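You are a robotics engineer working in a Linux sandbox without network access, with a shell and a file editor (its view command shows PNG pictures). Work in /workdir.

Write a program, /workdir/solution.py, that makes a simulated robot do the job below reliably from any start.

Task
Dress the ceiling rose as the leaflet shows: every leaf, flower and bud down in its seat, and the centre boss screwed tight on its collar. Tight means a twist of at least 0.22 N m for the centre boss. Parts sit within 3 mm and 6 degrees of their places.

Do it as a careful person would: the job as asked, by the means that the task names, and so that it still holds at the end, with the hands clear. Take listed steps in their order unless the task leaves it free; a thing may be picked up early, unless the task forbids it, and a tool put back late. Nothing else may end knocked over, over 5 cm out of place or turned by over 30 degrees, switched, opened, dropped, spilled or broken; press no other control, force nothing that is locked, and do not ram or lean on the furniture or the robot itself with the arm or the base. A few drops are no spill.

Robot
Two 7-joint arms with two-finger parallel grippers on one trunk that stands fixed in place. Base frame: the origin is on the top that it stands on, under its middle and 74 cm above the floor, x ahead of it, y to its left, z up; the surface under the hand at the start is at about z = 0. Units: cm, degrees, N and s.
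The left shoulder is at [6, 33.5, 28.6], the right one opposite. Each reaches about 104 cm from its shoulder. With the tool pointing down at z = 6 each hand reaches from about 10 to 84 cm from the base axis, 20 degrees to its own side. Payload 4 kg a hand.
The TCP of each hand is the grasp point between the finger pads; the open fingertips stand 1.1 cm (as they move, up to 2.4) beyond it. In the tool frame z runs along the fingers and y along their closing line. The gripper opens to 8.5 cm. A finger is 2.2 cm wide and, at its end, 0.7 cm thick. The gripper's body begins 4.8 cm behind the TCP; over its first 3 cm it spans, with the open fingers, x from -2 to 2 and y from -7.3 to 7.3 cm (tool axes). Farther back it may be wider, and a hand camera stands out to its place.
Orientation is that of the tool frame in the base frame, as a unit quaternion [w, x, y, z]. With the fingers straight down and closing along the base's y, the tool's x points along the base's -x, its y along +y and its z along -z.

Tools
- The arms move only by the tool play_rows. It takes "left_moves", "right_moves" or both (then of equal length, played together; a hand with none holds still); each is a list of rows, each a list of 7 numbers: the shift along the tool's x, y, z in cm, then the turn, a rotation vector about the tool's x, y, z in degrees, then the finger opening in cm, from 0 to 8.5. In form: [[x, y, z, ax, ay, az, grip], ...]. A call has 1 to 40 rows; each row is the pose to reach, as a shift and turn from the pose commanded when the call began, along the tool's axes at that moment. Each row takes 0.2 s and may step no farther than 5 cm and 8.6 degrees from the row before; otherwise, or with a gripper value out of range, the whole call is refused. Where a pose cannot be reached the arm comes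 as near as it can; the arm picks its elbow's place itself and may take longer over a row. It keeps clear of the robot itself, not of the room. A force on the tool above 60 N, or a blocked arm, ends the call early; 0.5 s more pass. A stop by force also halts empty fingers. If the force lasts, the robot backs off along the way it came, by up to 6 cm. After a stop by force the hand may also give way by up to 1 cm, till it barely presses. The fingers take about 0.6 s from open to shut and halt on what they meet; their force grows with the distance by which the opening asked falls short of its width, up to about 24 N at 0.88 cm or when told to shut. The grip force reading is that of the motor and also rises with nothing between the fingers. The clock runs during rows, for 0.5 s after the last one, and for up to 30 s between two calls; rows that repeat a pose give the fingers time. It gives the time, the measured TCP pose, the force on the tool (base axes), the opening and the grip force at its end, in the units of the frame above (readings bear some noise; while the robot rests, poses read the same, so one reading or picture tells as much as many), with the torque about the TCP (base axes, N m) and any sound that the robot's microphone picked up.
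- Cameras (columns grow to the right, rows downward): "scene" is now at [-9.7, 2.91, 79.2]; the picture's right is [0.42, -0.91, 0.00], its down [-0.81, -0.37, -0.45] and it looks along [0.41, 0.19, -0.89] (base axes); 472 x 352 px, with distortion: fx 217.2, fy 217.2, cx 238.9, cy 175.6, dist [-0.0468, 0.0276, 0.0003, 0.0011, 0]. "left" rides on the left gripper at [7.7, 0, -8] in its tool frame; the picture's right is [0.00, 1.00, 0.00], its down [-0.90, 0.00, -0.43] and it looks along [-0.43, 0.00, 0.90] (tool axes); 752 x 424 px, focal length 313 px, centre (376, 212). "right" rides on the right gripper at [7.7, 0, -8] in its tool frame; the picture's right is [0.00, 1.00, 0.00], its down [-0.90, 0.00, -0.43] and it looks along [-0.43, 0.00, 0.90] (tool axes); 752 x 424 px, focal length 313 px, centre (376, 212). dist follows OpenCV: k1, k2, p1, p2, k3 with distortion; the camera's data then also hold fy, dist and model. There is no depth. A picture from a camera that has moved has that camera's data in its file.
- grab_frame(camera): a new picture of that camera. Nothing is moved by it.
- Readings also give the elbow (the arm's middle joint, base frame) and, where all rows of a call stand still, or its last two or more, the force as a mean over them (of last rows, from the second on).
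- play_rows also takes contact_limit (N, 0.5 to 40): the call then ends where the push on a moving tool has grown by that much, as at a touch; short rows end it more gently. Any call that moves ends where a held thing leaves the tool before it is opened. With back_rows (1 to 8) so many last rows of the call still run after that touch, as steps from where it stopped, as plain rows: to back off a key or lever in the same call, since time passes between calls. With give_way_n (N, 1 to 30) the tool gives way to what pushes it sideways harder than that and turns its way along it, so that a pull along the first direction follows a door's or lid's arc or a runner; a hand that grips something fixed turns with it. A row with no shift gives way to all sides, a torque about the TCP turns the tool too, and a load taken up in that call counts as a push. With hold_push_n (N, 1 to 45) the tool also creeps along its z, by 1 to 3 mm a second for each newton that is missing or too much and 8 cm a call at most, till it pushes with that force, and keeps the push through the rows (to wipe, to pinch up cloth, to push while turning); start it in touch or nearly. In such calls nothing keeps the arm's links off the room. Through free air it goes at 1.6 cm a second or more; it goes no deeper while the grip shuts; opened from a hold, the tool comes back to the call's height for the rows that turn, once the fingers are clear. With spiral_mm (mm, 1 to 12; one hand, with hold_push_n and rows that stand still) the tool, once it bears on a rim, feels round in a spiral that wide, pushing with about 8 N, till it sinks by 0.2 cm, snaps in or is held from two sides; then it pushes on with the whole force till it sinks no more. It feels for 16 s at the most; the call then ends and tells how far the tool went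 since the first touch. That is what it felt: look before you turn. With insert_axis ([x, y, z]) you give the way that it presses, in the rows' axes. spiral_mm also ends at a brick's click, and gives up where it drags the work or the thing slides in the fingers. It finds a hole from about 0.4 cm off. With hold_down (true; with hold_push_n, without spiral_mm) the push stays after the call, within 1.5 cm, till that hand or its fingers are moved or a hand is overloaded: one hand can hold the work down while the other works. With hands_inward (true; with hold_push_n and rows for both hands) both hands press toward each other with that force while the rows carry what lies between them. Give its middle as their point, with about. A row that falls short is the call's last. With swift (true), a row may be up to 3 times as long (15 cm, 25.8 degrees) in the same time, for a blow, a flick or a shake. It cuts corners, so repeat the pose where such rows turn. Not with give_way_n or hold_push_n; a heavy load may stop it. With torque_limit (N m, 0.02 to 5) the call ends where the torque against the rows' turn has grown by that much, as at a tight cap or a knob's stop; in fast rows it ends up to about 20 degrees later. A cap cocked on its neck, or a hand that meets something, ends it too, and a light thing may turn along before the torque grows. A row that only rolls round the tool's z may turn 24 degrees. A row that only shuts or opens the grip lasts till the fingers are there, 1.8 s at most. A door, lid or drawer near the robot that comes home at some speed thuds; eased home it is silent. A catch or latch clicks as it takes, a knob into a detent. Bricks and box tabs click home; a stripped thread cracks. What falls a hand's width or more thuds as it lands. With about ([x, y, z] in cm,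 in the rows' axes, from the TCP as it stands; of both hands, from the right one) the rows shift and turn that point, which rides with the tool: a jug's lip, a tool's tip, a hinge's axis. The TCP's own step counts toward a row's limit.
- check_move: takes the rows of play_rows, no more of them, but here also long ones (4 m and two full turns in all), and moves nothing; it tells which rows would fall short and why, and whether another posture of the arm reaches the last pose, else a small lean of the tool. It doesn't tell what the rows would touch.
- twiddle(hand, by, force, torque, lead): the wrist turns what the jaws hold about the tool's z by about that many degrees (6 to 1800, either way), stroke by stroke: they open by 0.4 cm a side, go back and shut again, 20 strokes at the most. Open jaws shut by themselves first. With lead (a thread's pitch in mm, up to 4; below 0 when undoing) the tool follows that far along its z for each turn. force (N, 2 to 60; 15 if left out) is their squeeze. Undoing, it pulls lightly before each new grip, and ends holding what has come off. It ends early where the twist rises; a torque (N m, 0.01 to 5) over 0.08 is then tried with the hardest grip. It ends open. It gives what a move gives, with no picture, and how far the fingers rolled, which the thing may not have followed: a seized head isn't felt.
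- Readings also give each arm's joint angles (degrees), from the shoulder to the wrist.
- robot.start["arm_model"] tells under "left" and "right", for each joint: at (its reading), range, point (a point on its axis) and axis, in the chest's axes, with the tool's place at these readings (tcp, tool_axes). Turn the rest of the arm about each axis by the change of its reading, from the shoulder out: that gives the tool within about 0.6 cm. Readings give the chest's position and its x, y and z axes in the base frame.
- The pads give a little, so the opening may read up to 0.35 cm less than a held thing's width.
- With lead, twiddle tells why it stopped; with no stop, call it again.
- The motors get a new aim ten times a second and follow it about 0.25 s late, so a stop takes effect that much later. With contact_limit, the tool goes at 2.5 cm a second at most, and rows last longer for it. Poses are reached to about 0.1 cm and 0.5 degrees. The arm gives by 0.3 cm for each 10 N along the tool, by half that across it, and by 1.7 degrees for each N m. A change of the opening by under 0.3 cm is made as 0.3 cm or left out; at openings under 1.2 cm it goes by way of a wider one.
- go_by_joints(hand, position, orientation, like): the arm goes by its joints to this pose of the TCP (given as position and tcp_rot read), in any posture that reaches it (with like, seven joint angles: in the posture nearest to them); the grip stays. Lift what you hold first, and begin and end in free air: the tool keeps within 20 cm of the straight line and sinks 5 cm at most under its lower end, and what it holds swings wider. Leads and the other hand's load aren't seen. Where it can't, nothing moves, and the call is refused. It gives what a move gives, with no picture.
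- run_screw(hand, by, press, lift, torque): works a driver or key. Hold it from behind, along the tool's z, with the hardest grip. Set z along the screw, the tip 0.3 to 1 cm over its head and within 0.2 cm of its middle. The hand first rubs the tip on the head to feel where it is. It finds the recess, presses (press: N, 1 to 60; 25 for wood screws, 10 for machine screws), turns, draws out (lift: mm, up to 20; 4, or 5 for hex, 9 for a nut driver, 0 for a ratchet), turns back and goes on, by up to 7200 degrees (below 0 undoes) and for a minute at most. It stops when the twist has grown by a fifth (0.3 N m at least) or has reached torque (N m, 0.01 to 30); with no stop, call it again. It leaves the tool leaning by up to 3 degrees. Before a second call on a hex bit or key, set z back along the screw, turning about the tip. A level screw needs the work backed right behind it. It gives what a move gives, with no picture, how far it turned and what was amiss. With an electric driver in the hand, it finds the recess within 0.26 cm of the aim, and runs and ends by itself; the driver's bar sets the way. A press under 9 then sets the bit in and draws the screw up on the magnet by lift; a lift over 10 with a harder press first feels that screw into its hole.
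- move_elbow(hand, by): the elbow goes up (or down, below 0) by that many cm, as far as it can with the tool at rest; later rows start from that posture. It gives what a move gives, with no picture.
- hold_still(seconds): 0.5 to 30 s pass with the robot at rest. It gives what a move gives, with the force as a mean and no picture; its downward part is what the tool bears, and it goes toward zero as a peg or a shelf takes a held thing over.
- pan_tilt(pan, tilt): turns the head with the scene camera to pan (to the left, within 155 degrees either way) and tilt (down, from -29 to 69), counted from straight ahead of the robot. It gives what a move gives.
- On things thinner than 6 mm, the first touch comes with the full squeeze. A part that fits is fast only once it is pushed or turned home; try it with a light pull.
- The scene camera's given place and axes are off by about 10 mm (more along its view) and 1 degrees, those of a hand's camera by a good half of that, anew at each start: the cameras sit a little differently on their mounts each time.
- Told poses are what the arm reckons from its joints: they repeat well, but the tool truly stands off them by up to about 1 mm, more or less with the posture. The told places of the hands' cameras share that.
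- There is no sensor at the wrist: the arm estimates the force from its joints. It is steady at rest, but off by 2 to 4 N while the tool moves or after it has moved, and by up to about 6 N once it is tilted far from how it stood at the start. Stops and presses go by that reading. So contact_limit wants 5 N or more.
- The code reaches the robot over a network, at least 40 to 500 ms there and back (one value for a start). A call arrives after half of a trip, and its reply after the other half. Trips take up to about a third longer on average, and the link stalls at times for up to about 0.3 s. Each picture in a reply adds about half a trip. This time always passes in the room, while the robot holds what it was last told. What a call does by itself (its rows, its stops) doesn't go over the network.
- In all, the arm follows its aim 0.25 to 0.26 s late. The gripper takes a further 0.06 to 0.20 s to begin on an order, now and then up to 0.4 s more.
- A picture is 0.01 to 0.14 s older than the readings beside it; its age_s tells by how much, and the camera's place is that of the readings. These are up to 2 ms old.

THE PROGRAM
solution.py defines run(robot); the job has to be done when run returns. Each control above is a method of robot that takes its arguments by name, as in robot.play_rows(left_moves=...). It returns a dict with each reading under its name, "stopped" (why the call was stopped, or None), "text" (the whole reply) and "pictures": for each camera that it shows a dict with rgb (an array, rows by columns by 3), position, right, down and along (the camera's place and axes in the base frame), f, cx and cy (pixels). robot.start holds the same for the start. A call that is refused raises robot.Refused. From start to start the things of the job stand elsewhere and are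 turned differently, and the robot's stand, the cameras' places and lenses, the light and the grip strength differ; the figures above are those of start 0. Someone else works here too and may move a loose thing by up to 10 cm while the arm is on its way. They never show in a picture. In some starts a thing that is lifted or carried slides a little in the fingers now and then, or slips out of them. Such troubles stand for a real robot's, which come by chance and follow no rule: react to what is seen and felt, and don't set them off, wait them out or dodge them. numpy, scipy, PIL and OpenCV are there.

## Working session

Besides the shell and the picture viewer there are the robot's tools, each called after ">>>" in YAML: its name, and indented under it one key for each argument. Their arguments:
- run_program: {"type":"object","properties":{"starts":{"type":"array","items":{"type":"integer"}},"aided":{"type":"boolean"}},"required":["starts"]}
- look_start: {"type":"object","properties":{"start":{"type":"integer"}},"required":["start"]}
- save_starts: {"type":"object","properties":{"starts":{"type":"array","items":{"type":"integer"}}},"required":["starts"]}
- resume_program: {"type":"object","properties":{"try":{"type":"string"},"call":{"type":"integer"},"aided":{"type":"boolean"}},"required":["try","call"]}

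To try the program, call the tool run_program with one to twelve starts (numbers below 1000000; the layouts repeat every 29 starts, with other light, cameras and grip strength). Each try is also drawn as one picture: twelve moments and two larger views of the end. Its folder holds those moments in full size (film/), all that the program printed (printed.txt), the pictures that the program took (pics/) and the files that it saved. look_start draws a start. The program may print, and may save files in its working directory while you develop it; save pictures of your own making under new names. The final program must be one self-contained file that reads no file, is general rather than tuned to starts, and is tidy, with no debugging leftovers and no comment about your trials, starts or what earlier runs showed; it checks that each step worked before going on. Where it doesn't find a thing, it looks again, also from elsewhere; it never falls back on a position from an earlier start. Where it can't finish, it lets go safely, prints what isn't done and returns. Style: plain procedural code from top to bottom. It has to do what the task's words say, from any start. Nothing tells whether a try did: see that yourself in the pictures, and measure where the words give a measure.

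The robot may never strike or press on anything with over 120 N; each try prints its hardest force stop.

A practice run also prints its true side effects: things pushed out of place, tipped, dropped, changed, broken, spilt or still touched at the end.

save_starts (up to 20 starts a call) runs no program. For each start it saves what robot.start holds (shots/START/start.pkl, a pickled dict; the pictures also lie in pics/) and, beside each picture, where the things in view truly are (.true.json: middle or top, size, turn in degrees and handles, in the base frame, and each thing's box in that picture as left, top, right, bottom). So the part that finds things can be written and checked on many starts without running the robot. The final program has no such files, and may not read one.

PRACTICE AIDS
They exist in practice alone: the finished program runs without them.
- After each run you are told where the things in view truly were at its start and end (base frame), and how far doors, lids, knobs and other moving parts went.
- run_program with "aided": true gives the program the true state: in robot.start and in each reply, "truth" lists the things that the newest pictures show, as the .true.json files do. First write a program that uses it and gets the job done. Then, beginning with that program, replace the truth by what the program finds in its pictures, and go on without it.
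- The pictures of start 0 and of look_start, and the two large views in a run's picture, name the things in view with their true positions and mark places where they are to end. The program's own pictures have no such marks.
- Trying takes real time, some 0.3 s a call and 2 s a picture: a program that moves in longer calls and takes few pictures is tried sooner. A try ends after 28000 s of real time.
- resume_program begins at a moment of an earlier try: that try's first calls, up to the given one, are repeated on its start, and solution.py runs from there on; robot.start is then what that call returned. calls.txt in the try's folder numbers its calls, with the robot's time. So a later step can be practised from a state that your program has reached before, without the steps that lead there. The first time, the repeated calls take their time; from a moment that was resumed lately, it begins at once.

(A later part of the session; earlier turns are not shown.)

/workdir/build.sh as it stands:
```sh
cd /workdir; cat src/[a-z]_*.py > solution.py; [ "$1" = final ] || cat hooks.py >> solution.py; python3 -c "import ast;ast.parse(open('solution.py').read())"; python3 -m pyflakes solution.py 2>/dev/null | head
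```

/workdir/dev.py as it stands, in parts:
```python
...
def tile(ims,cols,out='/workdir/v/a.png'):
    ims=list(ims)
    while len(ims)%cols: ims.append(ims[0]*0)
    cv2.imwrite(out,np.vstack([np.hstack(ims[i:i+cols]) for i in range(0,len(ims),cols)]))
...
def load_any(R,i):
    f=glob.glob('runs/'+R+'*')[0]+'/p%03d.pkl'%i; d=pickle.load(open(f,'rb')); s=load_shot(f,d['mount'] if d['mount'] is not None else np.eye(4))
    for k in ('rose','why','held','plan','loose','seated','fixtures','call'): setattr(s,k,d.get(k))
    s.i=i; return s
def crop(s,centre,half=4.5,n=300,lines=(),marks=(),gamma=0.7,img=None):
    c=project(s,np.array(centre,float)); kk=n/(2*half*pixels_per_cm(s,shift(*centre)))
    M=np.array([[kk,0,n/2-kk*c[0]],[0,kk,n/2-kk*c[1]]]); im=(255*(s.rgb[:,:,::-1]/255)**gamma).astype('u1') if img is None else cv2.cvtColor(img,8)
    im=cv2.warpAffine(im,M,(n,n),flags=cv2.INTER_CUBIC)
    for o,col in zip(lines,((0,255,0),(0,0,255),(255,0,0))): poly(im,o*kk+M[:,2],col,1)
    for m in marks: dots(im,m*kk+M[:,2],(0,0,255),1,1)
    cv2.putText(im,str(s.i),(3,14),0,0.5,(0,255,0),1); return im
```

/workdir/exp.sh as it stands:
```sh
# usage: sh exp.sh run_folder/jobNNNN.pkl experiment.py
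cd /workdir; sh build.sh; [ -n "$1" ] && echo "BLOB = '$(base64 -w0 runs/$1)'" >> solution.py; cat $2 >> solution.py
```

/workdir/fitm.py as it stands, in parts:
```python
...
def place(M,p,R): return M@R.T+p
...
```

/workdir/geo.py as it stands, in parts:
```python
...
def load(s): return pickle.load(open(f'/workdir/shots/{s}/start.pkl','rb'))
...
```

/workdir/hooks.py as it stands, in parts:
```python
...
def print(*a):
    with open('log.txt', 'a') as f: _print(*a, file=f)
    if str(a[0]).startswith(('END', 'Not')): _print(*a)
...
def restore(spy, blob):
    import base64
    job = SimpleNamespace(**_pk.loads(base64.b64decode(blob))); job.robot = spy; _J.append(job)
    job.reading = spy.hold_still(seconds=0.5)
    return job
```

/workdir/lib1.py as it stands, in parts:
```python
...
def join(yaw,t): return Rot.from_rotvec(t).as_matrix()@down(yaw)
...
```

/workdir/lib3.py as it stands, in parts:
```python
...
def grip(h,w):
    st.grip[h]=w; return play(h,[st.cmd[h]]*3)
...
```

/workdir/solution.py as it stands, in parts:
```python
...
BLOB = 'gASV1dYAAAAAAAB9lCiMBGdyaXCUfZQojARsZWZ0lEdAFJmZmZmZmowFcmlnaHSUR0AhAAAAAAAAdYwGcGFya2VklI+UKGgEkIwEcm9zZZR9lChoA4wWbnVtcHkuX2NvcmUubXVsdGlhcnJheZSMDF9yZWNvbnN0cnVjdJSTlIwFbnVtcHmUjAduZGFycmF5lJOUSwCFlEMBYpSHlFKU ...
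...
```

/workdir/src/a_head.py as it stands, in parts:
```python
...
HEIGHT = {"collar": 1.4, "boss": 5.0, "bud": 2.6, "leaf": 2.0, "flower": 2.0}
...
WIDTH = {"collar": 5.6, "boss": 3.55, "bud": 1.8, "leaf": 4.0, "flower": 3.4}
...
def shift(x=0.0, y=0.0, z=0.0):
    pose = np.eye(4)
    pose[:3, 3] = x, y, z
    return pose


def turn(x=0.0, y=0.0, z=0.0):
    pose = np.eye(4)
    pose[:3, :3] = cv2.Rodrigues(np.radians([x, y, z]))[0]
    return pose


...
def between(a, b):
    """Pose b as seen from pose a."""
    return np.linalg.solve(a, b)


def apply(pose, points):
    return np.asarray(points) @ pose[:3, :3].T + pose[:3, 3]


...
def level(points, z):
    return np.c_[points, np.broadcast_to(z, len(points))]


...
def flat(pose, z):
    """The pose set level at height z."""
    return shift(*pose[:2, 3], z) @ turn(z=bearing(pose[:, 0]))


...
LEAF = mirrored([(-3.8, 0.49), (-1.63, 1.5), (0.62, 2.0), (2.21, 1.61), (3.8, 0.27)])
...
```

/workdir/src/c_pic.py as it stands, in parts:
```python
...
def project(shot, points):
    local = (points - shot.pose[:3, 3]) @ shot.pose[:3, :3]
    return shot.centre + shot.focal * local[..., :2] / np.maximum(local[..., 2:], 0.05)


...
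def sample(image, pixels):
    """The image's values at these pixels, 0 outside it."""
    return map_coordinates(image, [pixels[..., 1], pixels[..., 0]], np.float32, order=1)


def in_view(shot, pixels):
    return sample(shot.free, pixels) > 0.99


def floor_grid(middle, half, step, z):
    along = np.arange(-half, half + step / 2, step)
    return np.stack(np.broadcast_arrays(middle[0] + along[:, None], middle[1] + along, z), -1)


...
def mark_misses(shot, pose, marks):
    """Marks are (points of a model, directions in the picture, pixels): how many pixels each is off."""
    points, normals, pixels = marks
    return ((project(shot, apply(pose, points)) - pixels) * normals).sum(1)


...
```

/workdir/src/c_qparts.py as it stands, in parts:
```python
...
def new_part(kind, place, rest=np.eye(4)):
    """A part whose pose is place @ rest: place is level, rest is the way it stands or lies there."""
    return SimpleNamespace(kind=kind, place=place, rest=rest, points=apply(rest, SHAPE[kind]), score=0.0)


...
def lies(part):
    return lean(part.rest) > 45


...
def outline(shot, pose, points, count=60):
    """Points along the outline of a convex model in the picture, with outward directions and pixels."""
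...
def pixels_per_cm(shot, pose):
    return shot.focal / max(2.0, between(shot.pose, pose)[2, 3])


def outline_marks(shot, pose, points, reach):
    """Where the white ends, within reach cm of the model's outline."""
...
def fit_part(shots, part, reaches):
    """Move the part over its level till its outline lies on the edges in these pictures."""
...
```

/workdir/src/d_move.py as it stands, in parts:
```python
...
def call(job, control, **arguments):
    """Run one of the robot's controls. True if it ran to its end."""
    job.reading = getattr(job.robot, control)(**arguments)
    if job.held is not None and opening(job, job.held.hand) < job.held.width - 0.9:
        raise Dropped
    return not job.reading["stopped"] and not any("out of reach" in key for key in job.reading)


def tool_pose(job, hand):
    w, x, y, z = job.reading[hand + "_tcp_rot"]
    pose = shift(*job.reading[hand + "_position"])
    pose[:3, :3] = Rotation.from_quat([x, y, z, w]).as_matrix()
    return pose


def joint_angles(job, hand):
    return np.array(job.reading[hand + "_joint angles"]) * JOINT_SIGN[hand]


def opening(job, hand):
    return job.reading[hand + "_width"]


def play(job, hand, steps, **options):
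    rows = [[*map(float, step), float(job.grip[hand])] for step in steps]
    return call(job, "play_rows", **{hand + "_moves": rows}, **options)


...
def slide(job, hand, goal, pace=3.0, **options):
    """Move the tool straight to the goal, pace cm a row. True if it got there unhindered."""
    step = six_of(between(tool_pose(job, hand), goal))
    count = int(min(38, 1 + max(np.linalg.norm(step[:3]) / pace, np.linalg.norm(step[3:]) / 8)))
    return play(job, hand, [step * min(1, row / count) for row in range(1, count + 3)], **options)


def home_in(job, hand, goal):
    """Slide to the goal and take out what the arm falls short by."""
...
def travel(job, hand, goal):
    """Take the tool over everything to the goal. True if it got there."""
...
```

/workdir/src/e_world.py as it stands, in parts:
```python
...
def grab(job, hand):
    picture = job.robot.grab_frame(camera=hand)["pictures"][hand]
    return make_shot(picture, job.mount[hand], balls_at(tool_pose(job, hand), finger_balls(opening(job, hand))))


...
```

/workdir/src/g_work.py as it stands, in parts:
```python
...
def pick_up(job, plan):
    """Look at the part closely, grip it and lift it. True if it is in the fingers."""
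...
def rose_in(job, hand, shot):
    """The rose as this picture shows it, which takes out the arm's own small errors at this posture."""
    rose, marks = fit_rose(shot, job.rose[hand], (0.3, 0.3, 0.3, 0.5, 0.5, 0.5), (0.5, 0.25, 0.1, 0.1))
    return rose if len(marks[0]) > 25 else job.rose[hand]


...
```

```bash
cd /workdir; sed -n 232,236p runs/015_start7/calls.txt; cat > e2.py <<'E'
def _state(job, h, tag):
    grab(job, h); T = job.robot.truth; p = tool_pose(job, h)[:3, 3]
    t = min(T, key=lambda t: np.hypot(t['centre'][0] - p[0], t['centre'][1] - p[1]) + 3 * ('boss' not in t['name']))
    print(tag, t['name'], t['centre'], t['foot_top_z'], t['tilt'])
def experiment(spy):
    job = restore(spy, BLOB); plan = job.plan; h = plan.hand
    job.loose = [p for p in job.loose if p.kind == 'boss'] + [p for p in job.loose if p.kind != 'boss'][:0]
    assert pick_up(job, plan)
    fp = np.linalg.inv(job.held.pose); tool = plan.goal @ fp
    travel(job, h, shift(z=1.7) @ tool); home_in(job, h, shift(z=1.7) @ tool)
    goal = flat(rose_in(job, h, grab(job, h)) @ between(job.rose[h], plan.goal), plan.goal[2, 3]); tool = goal @ fp
    aim = flat(tool, 0)[:3, :3]; print(goal[:3, 3], joint_angles(job, h))
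    def up(): slide(job, h, shift(z=tool[2, 3] + 1.2 - tool_pose(job, h)[2, 3]) @ tool_pose(job, h))
    def where(): return (aim.T @ (tool_pose(job, h)[:3, 3] - tool[:3, 3])).round(2)
    for n in [(0,0),(0,.15),(0,-.15),(0,.3),(0,-.3),(0,.6),(.15,0),(-.15,0),(.3,0),(-.3,0),(.6,0),(0,0)]:
        t = shift(*(aim @ (*n, 0))) @ tool
        home_in(job, h, shift(z=1.2) @ t)
        slide(job, h, shift(z=-.4) @ t, pace=.1, contact_limit=5); print(n, where())
        if n[1] == 0 and abs(n[0]) != .15: _state(job, h, '     ')
        up()
    for n in [(0,.3),(.3,0),(-.25,-.25),(0,0)]:
        t = shift(*(aim @ (*n, 0))) @ tool
        up(); home_in(job, h, shift(z=1.1) @ t)
        play(job, h, np.zeros((3, 6)), hold_push_n=6, spiral_mm=5)
        print('SPIRAL', n, where(), job.reading['t'], job.reading['stopped']); _state(job, h, '     ')
    for k in range(4):
        play(job, h, [(0, 0, 0, 0, 0, 15 * i) for i in (1, 2, 3, 3)], hold_push_n=5)
        print('TURN', where(), joint_angles(job, h), job.reading['stopped'])
        z = tool_pose(job, h)
        slide(job, h, shift(z=.6) @ z, pace=.1, contact_limit=5); print(' pull', where(), job.reading[h + '_ft_force'], job.reading['stopped']); _state(job, h, '     ')
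        slide(job, h, shift(z=-.3) @ z, pace=.1, contact_limit=5); print(' back', where())
E
sh exp.sh 015_start7/job0235.pkl e2.py
```

```text
232 350.3 s play_rows
233 354.1 s play_rows
234 355.6 s play_rows
235 357.2 s play_rows
236 358.4 s play_rows
```

>>> resume_program:
  try: "015_start7"
  call: 235
  aided: true

```text
start 7: the program ran to its end; ended at 570 s after 136 calls; force stops 0; side effects: rose boss is still touched; picture: runs/017_start7/film.png
truly, at the start (base frame, cm): plaster leaf middle [5.2, 15.0, 1.0], turned -130.0 degrees; plaster flower middle [31.2, -33.2, 1.0], turned 25.0 degrees; plaster bud middle [24.1, -38.0, 1.3], turned -42.0 degrees; plaster leaf middle [23.9, 12.0, 1.0], turned -131.0 degrees; plaster flower middle [39.0, -39.5, 1.0], turned -165.0 degrees; plaster bud middle [53.5, -23.4, 1.3], turned -166.0 degrees; plaster leaf middle [26.2, 34.9, 1.0], turned -38.0 degrees; plaster flower middle [40.5, -52.9, 1.0], turned -141.0 degrees; plaster bud middle [36.0, -45.6, 1.3], turned 4.0 degrees; plaster leaf middle [38.4, 35.5, 1.0], turned -166.0 degrees; plaster flower middle [17.6, -30.3, 1.0], turned -4.0 degrees; plaster bud middle [51.0, -41.7, 1.3], turned 116.0 degrees; plaster leaf middle [49.8, 16.1, 1.0], turned -60.0 degrees; plaster bud middle [37.7, -29.6, 1.3], turned 116.0 degrees; plaster leaf middle [40.1, 14.0, 1.0], turned 95.0 degrees; plaster flower middle [51.5, -33.8, 1.0], turned -88.0 degrees
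truly, at the end (base frame, cm): plaster leaf middle [5.2, 15.0, 1.0], turned -130.0 degrees; plaster flower middle [31.2, -33.2, 1.0], turned 25.0 degrees; plaster leaf middle [23.9, 12.0, 1.0], turned -131.0 degrees; plaster flower middle [39.0, -39.5, 1.0], turned -165.0 degrees; plaster bud middle [53.5, -23.4, 1.3], turned -166.0 degrees; plaster leaf middle [26.2, 34.9, 1.0], turned -38.0 degrees; plaster flower middle [40.5, -52.9, 1.0], turned -141.0 degrees; plaster bud middle [36.0, -45.6, 1.3], turned 4.0 degrees; plaster leaf middle [38.4, 35.5, 1.0], turned -166.0 degrees; plaster bud middle [51.0, -41.7, 1.3], turned 116.0 degrees; plaster leaf middle [49.8, 16.1, 1.0], turned -60.0 degrees; plaster bud middle [37.7, -29.6, 1.3], turned 116.0 degrees; plaster leaf middle [40.1, 14.0, 1.0], turned 95.0 degrees; plaster flower middle [51.5, -33.8, 1.0], turned -88.0 degrees; plaster bud middle [41.5, -29.0, 1.3], turned 75.0 degrees; fluted collar middle [33.9, -10.0, 3.3], turned 8.0 degrees
END 136 16 569.8 seated 1 cpu 1
```

```bash
cd /workdir; grep -v "NOTE\|via" runs/017_start7/log.txt | cut -c1-200
```

```text
[ 33.97 -10.02   4.  ] [ 38.   26.4   1.2 120.1  -0.4  33.4  54.1]
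(0, 0) [-0.04  0.07  0.52]
      plaster bud [37.7, -29.6, 1.3] [0.0, 2.6] 0
(0, 0.15) [0.02 0.09 0.52]
(0, -0.15) [-0.07  0.05  0.71]
(0, 0.3) [0.02 0.3  0.83]
(0, -0.3) [-0.04 -0.26  0.94]
(0, 0.6) [0.03 0.61 0.93]
(0.15, 0) [0.16 0.03 0.92]
(-0.15, 0) [-0.1   0.06  0.81]
(0.3, 0) [0.31 0.04 0.91]
      plaster bud [37.7, -29.6, 1.3] [0.0, 2.6] 0
(-0.3, 0) [-0.22  0.07  0.82]
      plaster bud [37.7, -29.6, 1.3] [0.0, 2.6] 0
(0.6, 0) [ 0.66 -0.03  0.98]
      plaster bud [37.7, -29.6, 1.3] [0.0, 2.6] 0
(0, 0) [-0.01 -0.05  0.94]
      plaster bud [37.7, -29.6, 1.3] [0.0, 2.6] 0
SPIRAL (0, 0.3) [-0.09  0.08  0.79] 488.1 stopped in row 3 (right hand): it sank and bears again, or is held from two sides; the commanded pose is now the measured one
      plaster bud [37.7, -29.6, 1.3] [0.0, 2.6] 0
SPIRAL (0.3, 0) [-0.13  0.09  0.9 ] 511.4 None
      plaster bud [37.7, -29.6, 1.3] [0.0, 2.6] 0
SPIRAL (-0.25, -0.25) [-0.2   0.    1.06] 528.3 stopped in row 3 (right hand): it sank and bears again, or is held from two sides; the commanded pose is now the measured one
      plaster bud [37.7, -29.6, 1.3] [0.0, 2.6] 0
SPIRAL (0, 0) [-0.14  0.22  1.06] 551.4 None
      plaster bud [37.7, -29.6, 1.3] [0.0, 2.6] 0
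TURN [-0.12  0.26  1.02] [ 52.5  28.6 -15.5 118.8   9.6  35.5  90.7] None
 pull [-0.12  0.26  1.02] [0.5, -3.8, -0.8] stopped in row 4 (right hand): the force on the tool changed by as much as was asked; the commanded pose now lies on the row's line, as far along as the too
      plaster bud [37.7, -29.6, 1.3] [0.0, 2.6] 0
 back [-0.12  0.26  1.02]
TURN [-0.02  0.26  0.98] [ 60.9  30.2 -28.1 118.8  20.7  37.6 123.9] None
 pull [-0.02  0.26  0.98] [3.3, -1.4, -0.1] stopped in row 5 (right hand): the force on the tool changed by as much as was asked; the commanded pose now lies on the row's line, as far along as the too
      plaster bud [37.7, -29.6, 1.3] [0.0, 2.6] 0
 back [-0.02  0.27  0.98]
TURN [0.05 0.22 0.94] [ 69.5  32.8 -41.1 119.6  31.5  40.3 157.9] None
 pull [0.05 0.22 0.94] [3.0, -2.7, -0.6] stopped in row 3 (right hand): the force on the tool changed by as much as was asked; the commanded pose now lies on the row's line, as far along as the tool g
      plaster bud [37.7, -29.6, 1.3] [0.0, 2.6] 0
 back [0.05 0.23 0.94]
TURN [0.05 0.14 0.88] [ 88.2  51.1 -76.9 120.6  57.3  61.2 176. ] None
 pull [0.05 0.14 0.88] [2.2, -7.3, 0.9] stopped in row 3 (right hand): the force on the tool changed by as much as was asked; the commanded pose now lies on the row's line, as far along as the tool go
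      plaster bud [37.7, -29.6, 1.3] [0.0, 2.6] 0
 back [0.05 0.14 0.88]
END 136 16 569.8 seated 1 cpu 1
```

```bash
cd /workdir; cat > e3.py <<'E'
def experiment(spy):
    job = restore(spy, BLOB); h = 'right'; job.grip[h] = 0
    t0 = tool_pose(job, h); print(joint_angles(job, h))
    def where(): return (tool_pose(job, h)[:3, 3] - t0[:3, 3]).round(2), joint_angles(job, h)[[2, 6]], opening(job, h), job.reading[h + '_ft_force']
    def pull():
        z = tool_pose(job, h)
        slide(job, h, shift(z=.5) @ z, pace=.1, contact_limit=8); print(' pull', where(), bool(job.reading['stopped']))
        slide(job, h, shift(z=-.3) @ z, pace=.1, contact_limit=5); print(' back', where())
    pull()
    for k in range(5):
        play(job, h, [(0, 0, .1, 0, 0, 11 * i) for i in (0, 1, 2, 2)])
        print('TURN', where(), job.reading['stopped']); pull()
    grab(job, h)
    call(job, "twiddle", hand=h, by=1500, force=15, torque=0.32, lead=1.4); print(where(), job.reading['stopped'], job.reading['fingers rolled'], job.reading['strokes'])
    call(job, "twiddle", hand=h, by=1500, force=15, torque=0.32, lead=1.4); print(where(), job.reading['stopped'], job.reading['fingers rolled'], job.reading['strokes'])
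    grab(job, h)
E
sh exp.sh 015_start7/job0235.pkl e3.py
```

```text
(no output)
```

>>> resume_program:
  try: "015_start7"
  call: 263
  aided: true

```text
start 7: the program ran to its end; ended at 548 s after 22 calls; force stops 0; side effects: none; picture: runs/018_start7/film.png
truly, at the start (base frame, cm): plaster leaf middle [5.2, 15.0, 1.0], turned -130.0 degrees; plaster flower middle [31.2, -33.2, 1.0], turned 25.0 degrees; plaster bud middle [24.1, -38.0, 1.3], turned -42.0 degrees; plaster leaf middle [23.9, 12.0, 1.0], turned -131.0 degrees; plaster flower middle [39.0, -39.5, 1.0], turned -165.0 degrees; plaster bud middle [53.5, -23.4, 1.3], turned -166.0 degrees; plaster leaf middle [26.2, 34.9, 1.0], turned -38.0 degrees; plaster flower middle [40.5, -52.9, 1.0], turned -141.0 degrees; plaster bud middle [36.0, -45.6, 1.3], turned 4.0 degrees; plaster leaf middle [38.4, 35.5, 1.0], turned -166.0 degrees; plaster flower middle [17.6, -30.3, 1.0], turned -4.0 degrees; plaster bud middle [51.0, -41.7, 1.3], turned 116.0 degrees; plaster leaf middle [49.8, 16.1, 1.0], turned -60.0 degrees; plaster bud middle [37.7, -29.6, 1.3], turned 116.0 degrees; plaster leaf middle [40.1, 14.0, 1.0], turned 95.0 degrees; plaster flower middle [51.5, -33.8, 1.0], turned -88.0 degrees
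truly, at the end (base frame, cm): plaster leaf middle [5.2, 15.0, 1.0], turned -130.0 degrees; plaster flower middle [31.2, -33.2, 1.0], turned 25.0 degrees; plaster bud middle [24.1, -38.0, 1.3], turned -42.0 degrees; plaster leaf middle [23.9, 12.0, 1.0], turned -131.0 degrees; plaster flower middle [39.0, -39.5, 1.0], turned -165.0 degrees; plaster bud middle [53.5, -23.4, 1.3], turned -166.0 degrees; plaster leaf middle [26.2, 34.9, 1.0], turned -38.0 degrees; plaster bud middle [36.0, -45.6, 1.3], turned 4.0 degrees; plaster leaf middle [38.4, 35.5, 1.0], turned -166.0 degrees; plaster flower middle [17.6, -30.3, 1.0], turned -4.0 degrees; plaster bud middle [51.0, -41.7, 1.3], turned 116.0 degrees; plaster leaf middle [49.8, 16.1, 1.0], turned -60.0 degrees; plaster flower middle [14.2, -38.3, 1.0], turned -138.0 degrees; plaster bud middle [37.7, -29.6, 1.3], turned 116.0 degrees; plaster leaf middle [40.1, 14.0, 1.0], turned 95.0 degrees; plaster flower middle [51.5, -33.8, 1.0], turned -88.0 degrees
END 22 2 548.4 seated 1 cpu 0
```

```bash
cd /workdir; grep -v "NOTE.*play\|via" runs/018_start7/log.txt | sed 's/array//g' | cut -c1-200; python3 - <<'E'
import pickle,glob
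for R,i in (('015_start7',39),('015_start19',43),('015_start12',53),('015_start0',39),('015_start20',40)):
    d=pickle.load(open(f'/workdir/runs/{R}/p{i:03d}.pkl','rb')); print(R,d['hand'],d['last'][d['hand']+'_joint angles'])
E
```

```text
[ 38.7  27.8   0.5 120.5  -0.1  31.6  54. ]
 pull (([-0.04, -0.06,  0.51]), ([ 0.4, 54.1]), 3.46, [0.4, -1.6, -0.3]) False
 back (([-0.02,  0.04, -0.15]), ([ 0.3, 54.3]), 3.46, [0.1, -3.9, 1.3])
TURN (([-0.02,  0.03, -0.16]), ([-6.2, 70.7]), 3.46, [0.2, -2.5, 4.1]) None
 pull (([-0.02,  0.03, -0.16]), ([-6.2, 70.7]), 3.46, [0.4, -2.0, 0.6]) True
 back (([-0.02,  0.03, -0.16]), ([-6.2, 70.7]), 3.46, [0.4, -2.0, 1.3])
TURN (([-0.03,  0.03, -0.17]), ([-12.5,  86.9]), 3.46, [-1.6, -1.3, 3.7]) None
 pull (([-0.03,  0.02, -0.17]), ([-12.5,  86.8]), 3.46, [-0.9, -1.0, 0.2]) True
 back (([-0.03,  0.02, -0.17]), ([-12.5,  86.8]), 3.46, [-0.8, -1.0, 1.0])
TURN (([-0.04,  0.02, -0.18]), ([-18.9, 103.1]), 3.46, [-1.2, -2.0, 4.2]) None
 pull (([-0.04,  0.02, -0.18]), ([-18.9, 103.1]), 3.46, [-1.0, -1.7, 0.8]) True
 back (([-0.04,  0.02, -0.18]), ([-18.9, 103.1]), 3.46, [-1.1, -1.7, 1.6])
TURN (([-0.05,  0.02, -0.19]), ([-25.3, 119.6]), 3.46, [1.9, -2.2, 3.6]) None
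 pull (([-0.05,  0.02, -0.19]), ([-25.3, 119.6]), 3.46, [2.3, -1.8, 0.2]) True
 back (([-0.05,  0.02, -0.19]), ([-25.3, 119.6]), 3.46, [2.3, -1.7, 1.0])
TURN (([-0.06,  0.02, -0.2 ]), ([-31.6, 136.1]), 3.46, [-0.2, -1.9, 4.9]) None
 pull (([-0.06,  0.02, -0.2 ]), ([-31.6, 136.1]), 3.46, [0.2, -1.8, 1.3]) True
 back (([-0.06,  0.02, -0.2 ]), ([-31.6, 136.1]), 3.46, [0.1, -1.8, 2.0])
   NOTE 20 twiddle None {'fingers rolled': 780.0, 'strokes': 5}
(([-0.03,  0.05, -0.55]), ([-57.4, 176. ]), 5.12, [1.6, -3.5, 0.1]) None 780.0 5
   NOTE 21 twiddle the twist at the wrist rose to the torque asked for {'fingers rolled': 540.0, 'strokes': 6}
(([-0.01,  0.08, -0.66]), ([-10.2,  48.3]), 5.12, [1.6, -2.4, 1.9]) the twist at the wrist rose to the torque asked for 540.0 6
END 22 2 548.4 seated 1 cpu 0
015_start7 right [38.8, 26.5, -0.4, 120.0, 0.2, 33.4, -54.3]
015_start19 right [26.0, 21.7, 1.7, 129.3, -1.6, 29.1, -67.7]
015_start12 right [69.1, 45.7, -3.4, 79.2, 2.5, 55.0, 107.0]
015_start0 left [18.4, 16.5, -0.5, 139.6, 0.1, 24.4, 130.8]
015_start20 left [63.9, 42.6, -0.3, 85.8, -0.1, 51.4, 100.3]
```

```bash
cd /workdir; export OMP_NUM_THREADS=1; grep -v "via\|sink" runs/015_start12/log.txt | sed -n 6,24p | cut -c1-110; cat > t.py <<'E'
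from dev import *
for c in (391,395,428,449):
    J=pickle.load(open(f'runs/015_start12/job{c:04d}.pkl','rb'))
    print(c,[(p.kind,p.place[:2,3].round(1),round(p.score,2)) for p in J['loose'] if np.hypot(*(p.place[:2,3]-(24,-16)))<9], len(J['loose']))
ims=[]
for i in (42,45,106,107):
    s=load_any('015_start12',i); p=s.plan; ims.append(crop(s,p.place[:3,3]+[0,0,1.5],6,400))
tile(ims,4)
E
python3 t.py
```

```text
MOVE c187 p31 t315 collar left [47.4 44.8] pitch8 w5.6 -> 0 s1.8
   sits True 0.98 [ 0.1  -0.04] true ollar d[ 0.1  -0.02] z2.6 tilt0
MOVE c225 p35 t377 boss left [22.8 52.8] pitch10 w3.55 -> [20. 52.] s2.3
MOVE c248 p37 t416 boss left [20. 52.] pitch38 w3.55 -> [ 24. -16.] s3.0
MOVE c276 p39 t463 boss right [ 24. -16.] pitch0 w3.55 -> 0 s2.7
MOVE c391 p42 t638 boss right [ 24. -16.] pitch0 w3.55 -> 0 s3.3
   PICK FAILED 395 4.75 1.0
MOVE c395 p43 t642 boss left [ 23.8 -16. ] pitch0 w3.55 -> [ 24. -16.] s3.1
MOVE c428 p45 t700 boss right [ 24. -16.] pitch0 w3.55 -> 0 s2.7
   PICK FAILED 449 4.75 1.0
MOVE c449 p46 t732 boss left [ 23.9 -16.1] pitch0 w3.55 -> [ 24. -16.] s3.1
MOVE c487 p48 t801 boss right [ 24. -16.] pitch0 w3.55 -> 0 s2.7
   PICK FAILED 508 4.75 1.0
MOVE c508 p49 t832 boss left [ 23.9 -16.1] pitch0 w3.55 -> [ 24. -16.] s3.1
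MOVE c544 p51 t902 boss right [ 24. -16.] pitch0 w3.55 -> 0 s2.7
   NOTE 582 twiddle None {'fingers rolled': 1020.0, 'strokes': 6}
   NOTE 583 twiddle the twist at the wrist rose to the torque asked for {'fingers rolled': 399.0, 'strokes': 5
   NOTE 584 twiddle the twist at the wrist rose to the torque asked for {'fingers rolled': 1.0, 'strokes': 2}
   sits False 0.31 [0.02 0.09] 
391 [('boss', array([ 24., -16.]), 0.0)] 19
395 [('boss', array([ 23.8, -16. ]), np.float64(1.0))] 19
428 [('boss', array([ 24., -16.]), 0.0)] 19
449 [('boss', array([ 23.9, -16.1]), np.float64(1.0))] 19
```

View /workdir/v/a.png

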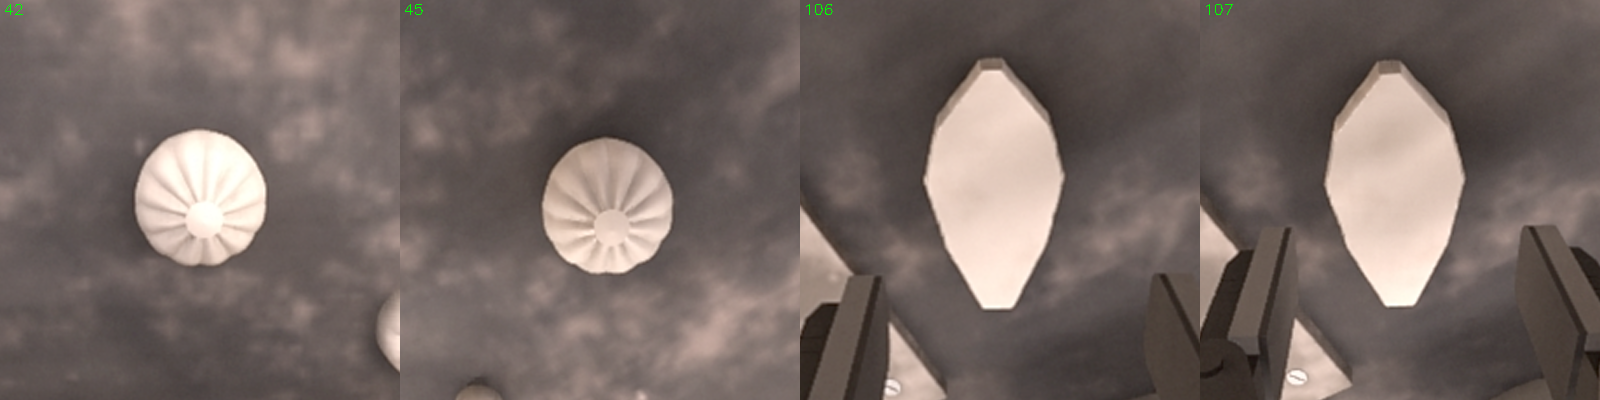

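```bash
cd /workdir; export OMP_NUM_THREADS=1; cat > t.py <<'E'
from dev import *
def resting(kind, turns):
    if turns == 0: return np.eye(4)
    return shift(z=(WIDTH if turns == 1 else HEIGHT)[kind] / 2) @ turn(y=90 * turns) @ turn(z=90) @ shift(z=-HEIGHT[kind] / 2)
def misfit(shot, part):
    marks = outline_marks(shot, part.place, part.points, 0.4)
    return np.abs(mark_misses(shot, part.place, marks)).mean() / pixels_per_cm(shot, part.place)
rows={}
t0=time.time();n=0
for R in ('015_start19','015_start12','015_start0','015_start20','015_start7'):
    for f in sorted(glob.glob(f'runs/{R}/p[0-9][0-9][0-9].pkl')):
        d=pickle.load(open(f,'rb'))
        if d['why']!='pick_up' or not any(p is d['plan'].part for p in d['loose']): continue
        i=int(f[-7:-4]); 
        if pickle.load(open(f'runs/{R}/p{i-1:03d}.pkl','rb'))['why']=='pick_up' and pickle.load(open(f'runs/{R}/p{i-1:03d}.pkl','rb'))['plan'].place[0,3]==d['plan'].place[0,3]: continue
        s=load_any(R,i); p=s.plan.part; k=p.kind
        H=[(k,p.place,p.rest)]
        if k=='leaf': H+=[(k,p.place@turn(z=180),p.rest),(k,p.place@turn(z=90),resting(k,2)),(k,p.place@turn(z=-90),resting(k,2))]
        elif lies(p): H+=[(k,p.place@turn(z=180),p.rest)]
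        else: H+=[(k,p.place,resting(k,2))]
        if k=='flower': H+=[('boss',p.place,np.eye(4))]
        if k=='boss' and not lies(p): H+=[('flower',p.place,np.eye(4))]
        out=[]
        for h in H:
            q=new_part(*h); fit_part([s],q,(.7,.4,.2,.15)); out.append((misfit(s,q),q.score)); n+=1
        rows.setdefault(k+'L'*int(lies(p)),[]).append((R[9:],i,np.array(out)))
print((time.time()-t0)/n)
for k,v in rows.items():
    print(k)
    A=np.array([r[2][:,0] for r in v]); S=np.array([r[2][:,1] for r in v]); print(' median',np.median(A,0),'scores',np.median(S,0),len(v))
    for r in v:
        if r[2][0,0]>0.045 or r[2][1:,0].min()<1.6*r[2][0,0]: print('   ',r[0],r[1],r[2][:,0],r[2][:,1].round(2))
E
python3 t.py
```

```text
0.020194998327291238
collar
 median [0.044 0.043] scores [1. 1.] 5
    19 33 [0.056 0.039] [1. 1.]
    0 31 [0.034 0.05 ] [1.   0.99]
    20 32 [0.045 0.043] [1. 1.]
    7 31 [0.044 0.024] [1. 1.]
bossL
 median [0.042 0.056] scores [0.991 0.823] 7
    19 37 [0.068 0.056] [0.81 0.55]
    19 39 [0.045 0.066] [1.03 0.87]
    12 35 [0.071 0.092] [0.99 0.5 ]
    12 37 [0.033 0.03 ] [0.85 0.85]
    0 35 [0.042 0.063] [1.01 0.82]
    20 36 [0.039 0.052] [1.   0.82]
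    7 35 [0.039 0.05 ] [0.98 0.84]
boss
 median [0.034 0.051 0.19 ] scores [1.    0.85  0.512] 12
    19 41 [0.036 0.05  0.18 ] [1.   0.85 0.43]
    12 39 [0.033 0.053 0.187] [1.   0.85 0.54]
    12 42 [0.033 0.052 0.197] [1.   0.85 0.51]
    12 45 [0.036 0.045 0.189] [1.   0.85 0.46]
    12 48 [0.036 0.049 0.191] [1.   0.85 0.53]
    12 51 [0.037 0.044 0.2  ] [1.   0.85 0.45]
    0 37 [0.036 0.05  0.211] [1.   0.85 0.45]
    7 37 [0.034 0.048 0.174] [1.   0.85 0.46]
bud
 median [  nan 0.074] scores [1. 1.] 34
    12 70 [0.045 0.09 ] [1.   0.98]
    12 78 [0.093 0.145] [0.75 0.68]
    0 53 [0.057 0.091] [1.   0.93]
    0 57 [0.082 0.101] [0.86 0.76]
    0 61 [0.06  0.117] [0.9  0.79]
    7 64 [0.045 0.094] [0.94 0.89]
leaf
 median [0.055 0.18  0.178 0.092] scores [1.    0.709 0.552 0.946] 47
    19 73 [0.063 0.186 0.169 0.074] [1.   0.68 0.57 0.95]
    19 77 [0.065 0.187 0.169 0.073] [1.   0.68 0.59 0.97]
    19 81 [0.06  0.187 0.171 0.076] [1.   0.66 0.59 0.95]
    19 85 [0.064 0.181 0.193 0.07 ] [0.99 0.74 0.56 1.  ]
    19 89 [0.065 0.183 0.194 0.07 ] [1.   0.73 0.54 1.  ]
    19 93 [0.055 0.153 0.191 0.106] [0.99 0.84 0.57 0.96]
    19 94 [0.205 0.211 0.132 0.102] [0.45 0.6  0.59 0.45]
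    19 97 [0.186 0.204 0.11  0.167] [0.59 0.47 0.45 0.4 ]
    19 99 [0.178 0.049 0.119 0.174] [0.71 1.   0.87 0.53]
    19 102 [0.183 0.043 0.093 0.175] [0.63 1.   0.93 0.53]
    19 105 [0.182 0.042 0.092 0.176] [0.64 1.   0.93 0.51]
    19 108 [0.183 0.041 0.094 0.175] [0.63 1.   0.92 0.52]
    19 111 [0.183 0.042 0.092 0.176] [0.63 1.   0.92 0.54]
    12 82 [0.046 0.185 0.175 0.098] [1.   0.63 0.52 0.92]
    12 90 [0.047 0.185 0.176 0.097] [1.   0.61 0.52 0.93]
    12 94 [0.053 0.179 0.198 0.085] [1.   0.71 0.6  1.  ]
    12 96 [0.061 0.182 0.169 0.073] [1.   0.71 0.61 0.96]
    12 100 [0.049 0.171 0.191 0.109] [1.   0.68 0.52 0.88]
    12 102 [0.055 0.183 0.17  0.078] [1.   0.71 0.63 0.96]
    12 106 [0.139 0.193 0.181 0.025] [0.96 0.7  0.78 1.  ]
    12 110 [0.064 0.131 0.195 0.113] [1.   0.81 0.54 0.72]
    12 112 [0.049 0.156 0.184 0.107] [0.98 0.84 0.6  0.98]
    0 65 [0.055 0.185 0.171 0.078] [1.   0.7  0.6  0.97]
    0 69 [0.055 0.183 0.195 0.072] [1.   0.76 0.56 0.99]
    0 73 [0.055 0.186 0.167 0.078] [1.   0.7  0.6  0.95]
    0 77 [0.057 0.167 0.155 0.097] [1.   0.79 0.62 0.94]
    0 81 [0.061 0.119 0.159 0.067] [0.97 0.84 0.49 0.56]
    0 87 [0.087 0.163 0.176 0.156] [0.99 0.84 0.63 0.66]
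    0 89 [0.046 0.18  0.203 0.092] [1.   0.7  0.6  0.98]
    20 68 [0.052 0.178 0.208 0.095] [1.   0.69 0.52 0.94]
    20 72 [0.05  0.185 0.179 0.099] [1.   0.61 0.52 0.93]
    20 76 [0.052 0.185 0.178 0.095] [1.   0.63 0.51 0.92]
    20 80 [0.047 0.177 0.2   0.084] [1.   0.75 0.51 0.97]
    20 90 [0.077 0.137 0.177 0.076] [0.9  0.76 0.41 0.52]
    20 92 [0.05  0.18  0.202 0.091] [1.   0.71 0.49 0.92]
    7 68 [0.053 0.185 0.172 0.088] [1.   0.67 0.55 0.94]
    7 72 [0.057 0.172 0.179 0.078] [1.   0.69 0.55 1.  ]
    7 76 [0.053 0.186 0.172 0.088] [1.   0.69 0.55 0.95]
    7 80 [0.053 0.176 0.186 0.114] [1.   0.74 0.6  0.98]
    7 84 [0.047 0.174 0.202 0.086] [1.   0.71 0.5  0.95]
    7 88 [0.054 0.171 0.194 0.089] [1.   0.75 0.55 1.  ]
    7 90 [0.056 0.183 0.196 0.078] [1.   0.72 0.52 1.  ]
flower
 median [0.035 0.074 0.186] scores [1.    1.    0.402] 36
    19 123 [0.045 0.06  0.189] [1.   0.99 0.43]
    19 127 [0.042 0.057 0.199] [1.   1.   0.41]
    19 135 [0.071 0.112 0.18 ] [0.96 0.85 0.38]
    19 139 [0.08  0.115 0.177] [0.91 0.85 0.39]
    12 124 [0.067 0.099 0.191] [0.97 0.93 0.38]
    12 128 [0.06  0.116 0.172] [0.89 0.78 0.4 ]
    12 139 [0.033 0.045 0.214] [1.   1.   0.44]
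    7 106 [0.063 0.084 0.208] [0.99 0.94 0.41]
    7 114 [0.075 0.117 0.273] [0.8  0.58 0.25]/workdir/t.py:7: RuntimeWarning: Mean of empty slice.
  return np.abs(mark_misses(shot, part.place, marks)).mean() / pixels_per_cm(shot, part.place)
numpy/_core/_methods.py:144: RuntimeWarning: invalid value encountered in scalar divide
  ret = ret.dtype.type(ret / rcount)
```

```bash
cd /workdir; export OMP_NUM_THREADS=1; cat > t.py <<'E'
from dev import *
def carving(shot, part):
    top=part.points[part.points[:,2]>0.9*part.points[:,2].max()]
    g=floor_grid((0,0),4,0.05,1.3)
    hull=cv2.convexHull(part.points[:,:2].astype('f4'))
    m=np.zeros(g.shape[:2],'u1'); cv2.fillConvexPoly(m,((hull[:,0,::-1]+4)/.05).astype('i4'),1); m=cv2.erode(m,np.ones((19,19)))>0
    px=project(shot,apply(part.place,g)); L=np.log(sample(shot.red*shot.tint,px)+1)
    b=cv2.GaussianBlur(L,(0,0),1.5)-cv2.GaussianBlur(L,(0,0),3.5)
    m&=in_view(shot,px)
    return np.percentile(np.abs(b[m]),75)*100, np.exp(np.median(L[m]))
rows={}; data=[]
for R in ('015_start19','015_start12','015_start0','015_start20','015_start7','015_start15'):
    for f in sorted(glob.glob(f'runs/{R}/p[0-9][0-9][0-9].pkl')):
        d=pickle.load(open(f,'rb'))
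        if d['why']!='pick_up' or not any(p is d['plan'].part for p in d['loose']): continue
        i=int(f[-7:-4]); s=load_any(R,i); p=s.plan.part; k=p.kind
        if k in('bud','boss'): continue
        fit_part([s],p,(.7,.4,.2,.15))
        if p.score<.9: continue
        rows.setdefault((k,R),[]).append((i,)+carving(s,p))
        if k=='leaf' and (R,i)!=('015_start12',106):
            s2=load_any(R,i+1)
            if s2.why=='pick_up' and not any(q is s2.plan.part for q in s2.loose): data.append((s,s2,p.place))
for k,v in sorted(rows.items()): print(k,' '.join('%d:%.2f'%r[:2] for r in v),'blue %d'%np.max([r[2] for r in v]))
def shape(v):
    foot=LEAF*[v[0],v[1]]
    return np.r_[level(foot,0),level(foot,[v[2],v[3],v[4],v[5],v[6]]+[v[6],v[5],v[4],v[3],v[2]]),[(-3.8*v[0],0,v[7]),(-1.6,0,1.8),(0.6,0,2),(2.2,0,1.8),(3.8*v[0],0,v[8])]]
v=np.array([1,1,1.05,1.05,1.05,1.05,1.05,1.3,1.3]); data=data[::2]
for it in range(4):
    obs=[]
    for a,b,pl in data:
        p=new_part('leaf',pl); p.points=shape(v); fit_part([a,b],p,(.3,.2))
        for s in (a,b):
            m=outline_marks(s,p.place,p.points,.25); obs.append((s,p.place,m))
    def res(x):
        out=[]
        for s,pl,(sp,n,px) in obs:
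            q=project(s,apply(pl,shape(x))); out.append(((q@n.T).max(0)-(px*n).sum(1))/pixels_per_cm(s,pl))
        return np.concatenate(out)
    print(v,np.abs(res(v)).mean())
    v=least_squares(res,v,loss='soft_l1',f_scale=.03).x
print(v,np.abs(res(v)).mean())
E
python3 t.py
```

```text
('collar', '015_start0') 31:3.38 blue 172
('collar', '015_start12') 31:3.26 blue 171
('collar', '015_start15') 32:3.19 blue 174
('collar', '015_start19') 33:3.08 blue 141
('collar', '015_start20') 32:4.13 blue 128
('collar', '015_start7') 31:2.93 blue 182
('flower', '015_start0') 93:8.57 97:8.77 101:7.14 105:7.05 109:6.05 113:8.05 blue 139
('flower', '015_start12') 116:8.99 120:7.35 124:9.39 132:5.23 133:5.72 135:5.97 139:5.61 140:6.33 158:6.17 173:5.93 blue 194
('flower', '015_start19') 119:6.35 123:8.28 127:6.94 131:8.06 135:7.03 139:7.18 blue 148
('flower', '015_start20') 96:8.94 100:9.87 104:8.42 108:10.35 112:10.56 116:7.92 blue 128
('flower', '015_start7') 94:7.81 98:7.94 102:7.68 106:7.28 110:8.20 116:6.54 blue 163
('leaf', '015_start0') 65:2.00 69:1.81 73:1.43 77:1.85 81:1.03 83:1.79 87:1.84 89:0.96 blue 188
('leaf', '015_start12') 82:1.64 86:1.54 90:1.66 94:1.40 96:1.60 100:0.96 102:1.46 106:0.32 110:0.87 112:1.73 blue 250
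('leaf', '015_start19') 73:1.87 77:1.22 81:1.71 85:2.02 89:1.95 93:1.38 115:1.06 blue 218
('leaf', '015_start20') 68:2.46 72:1.45 76:1.54 80:2.65 84:1.53 86:2.09 92:2.09 blue 160
('leaf', '015_start7') 68:1.85 72:2.03 76:1.70 80:1.39 84:2.12 88:1.85 90:1.32 blue 210
[1.   1.   1.05 1.05 1.05 1.05 1.05 1.3  1.3 ] 0.058445804843277
[1.013 1.016 0.993 1.169 1.115 1.122 1.042 0.691 1.401] 0.03576191529500396
[1.015 1.018 1.067 0.849 1.117 1.147 1.046 0.691 1.278] 0.041153224012362266
[1.018 1.019 1.038 1.    1.1   1.129 1.058 0.691 1.34 ] 0.03603439322066867
[ 1.017  1.018  1.048  1.091  1.09   1.137  1.067 -0.082  1.356] 0.03417204708729099
```

```bash
cd /workdir; export OMP_NUM_THREADS=1; cat > t.py <<'E'
from dev import *
ims=[]
for R,i in (('015_start19',93),('015_start19',94),('015_start19',95),('015_start19',97),('015_start19',98),('015_start12',78),('015_start7',114),('015_start0',87)):
    s=load_any(R,i); p=s.plan.part; a=outline(s,p.place,p.points)[2]; fit_part([s],p,(.7,.4,.2,.15))
    ims.append(crop(s,p.place[:3,3]+[0,0,1],8,400,lines=[outline(s,p.place,p.points)[2],a]))
tile(ims,4)
E
python3 t.py
```

```text
(no output)
```

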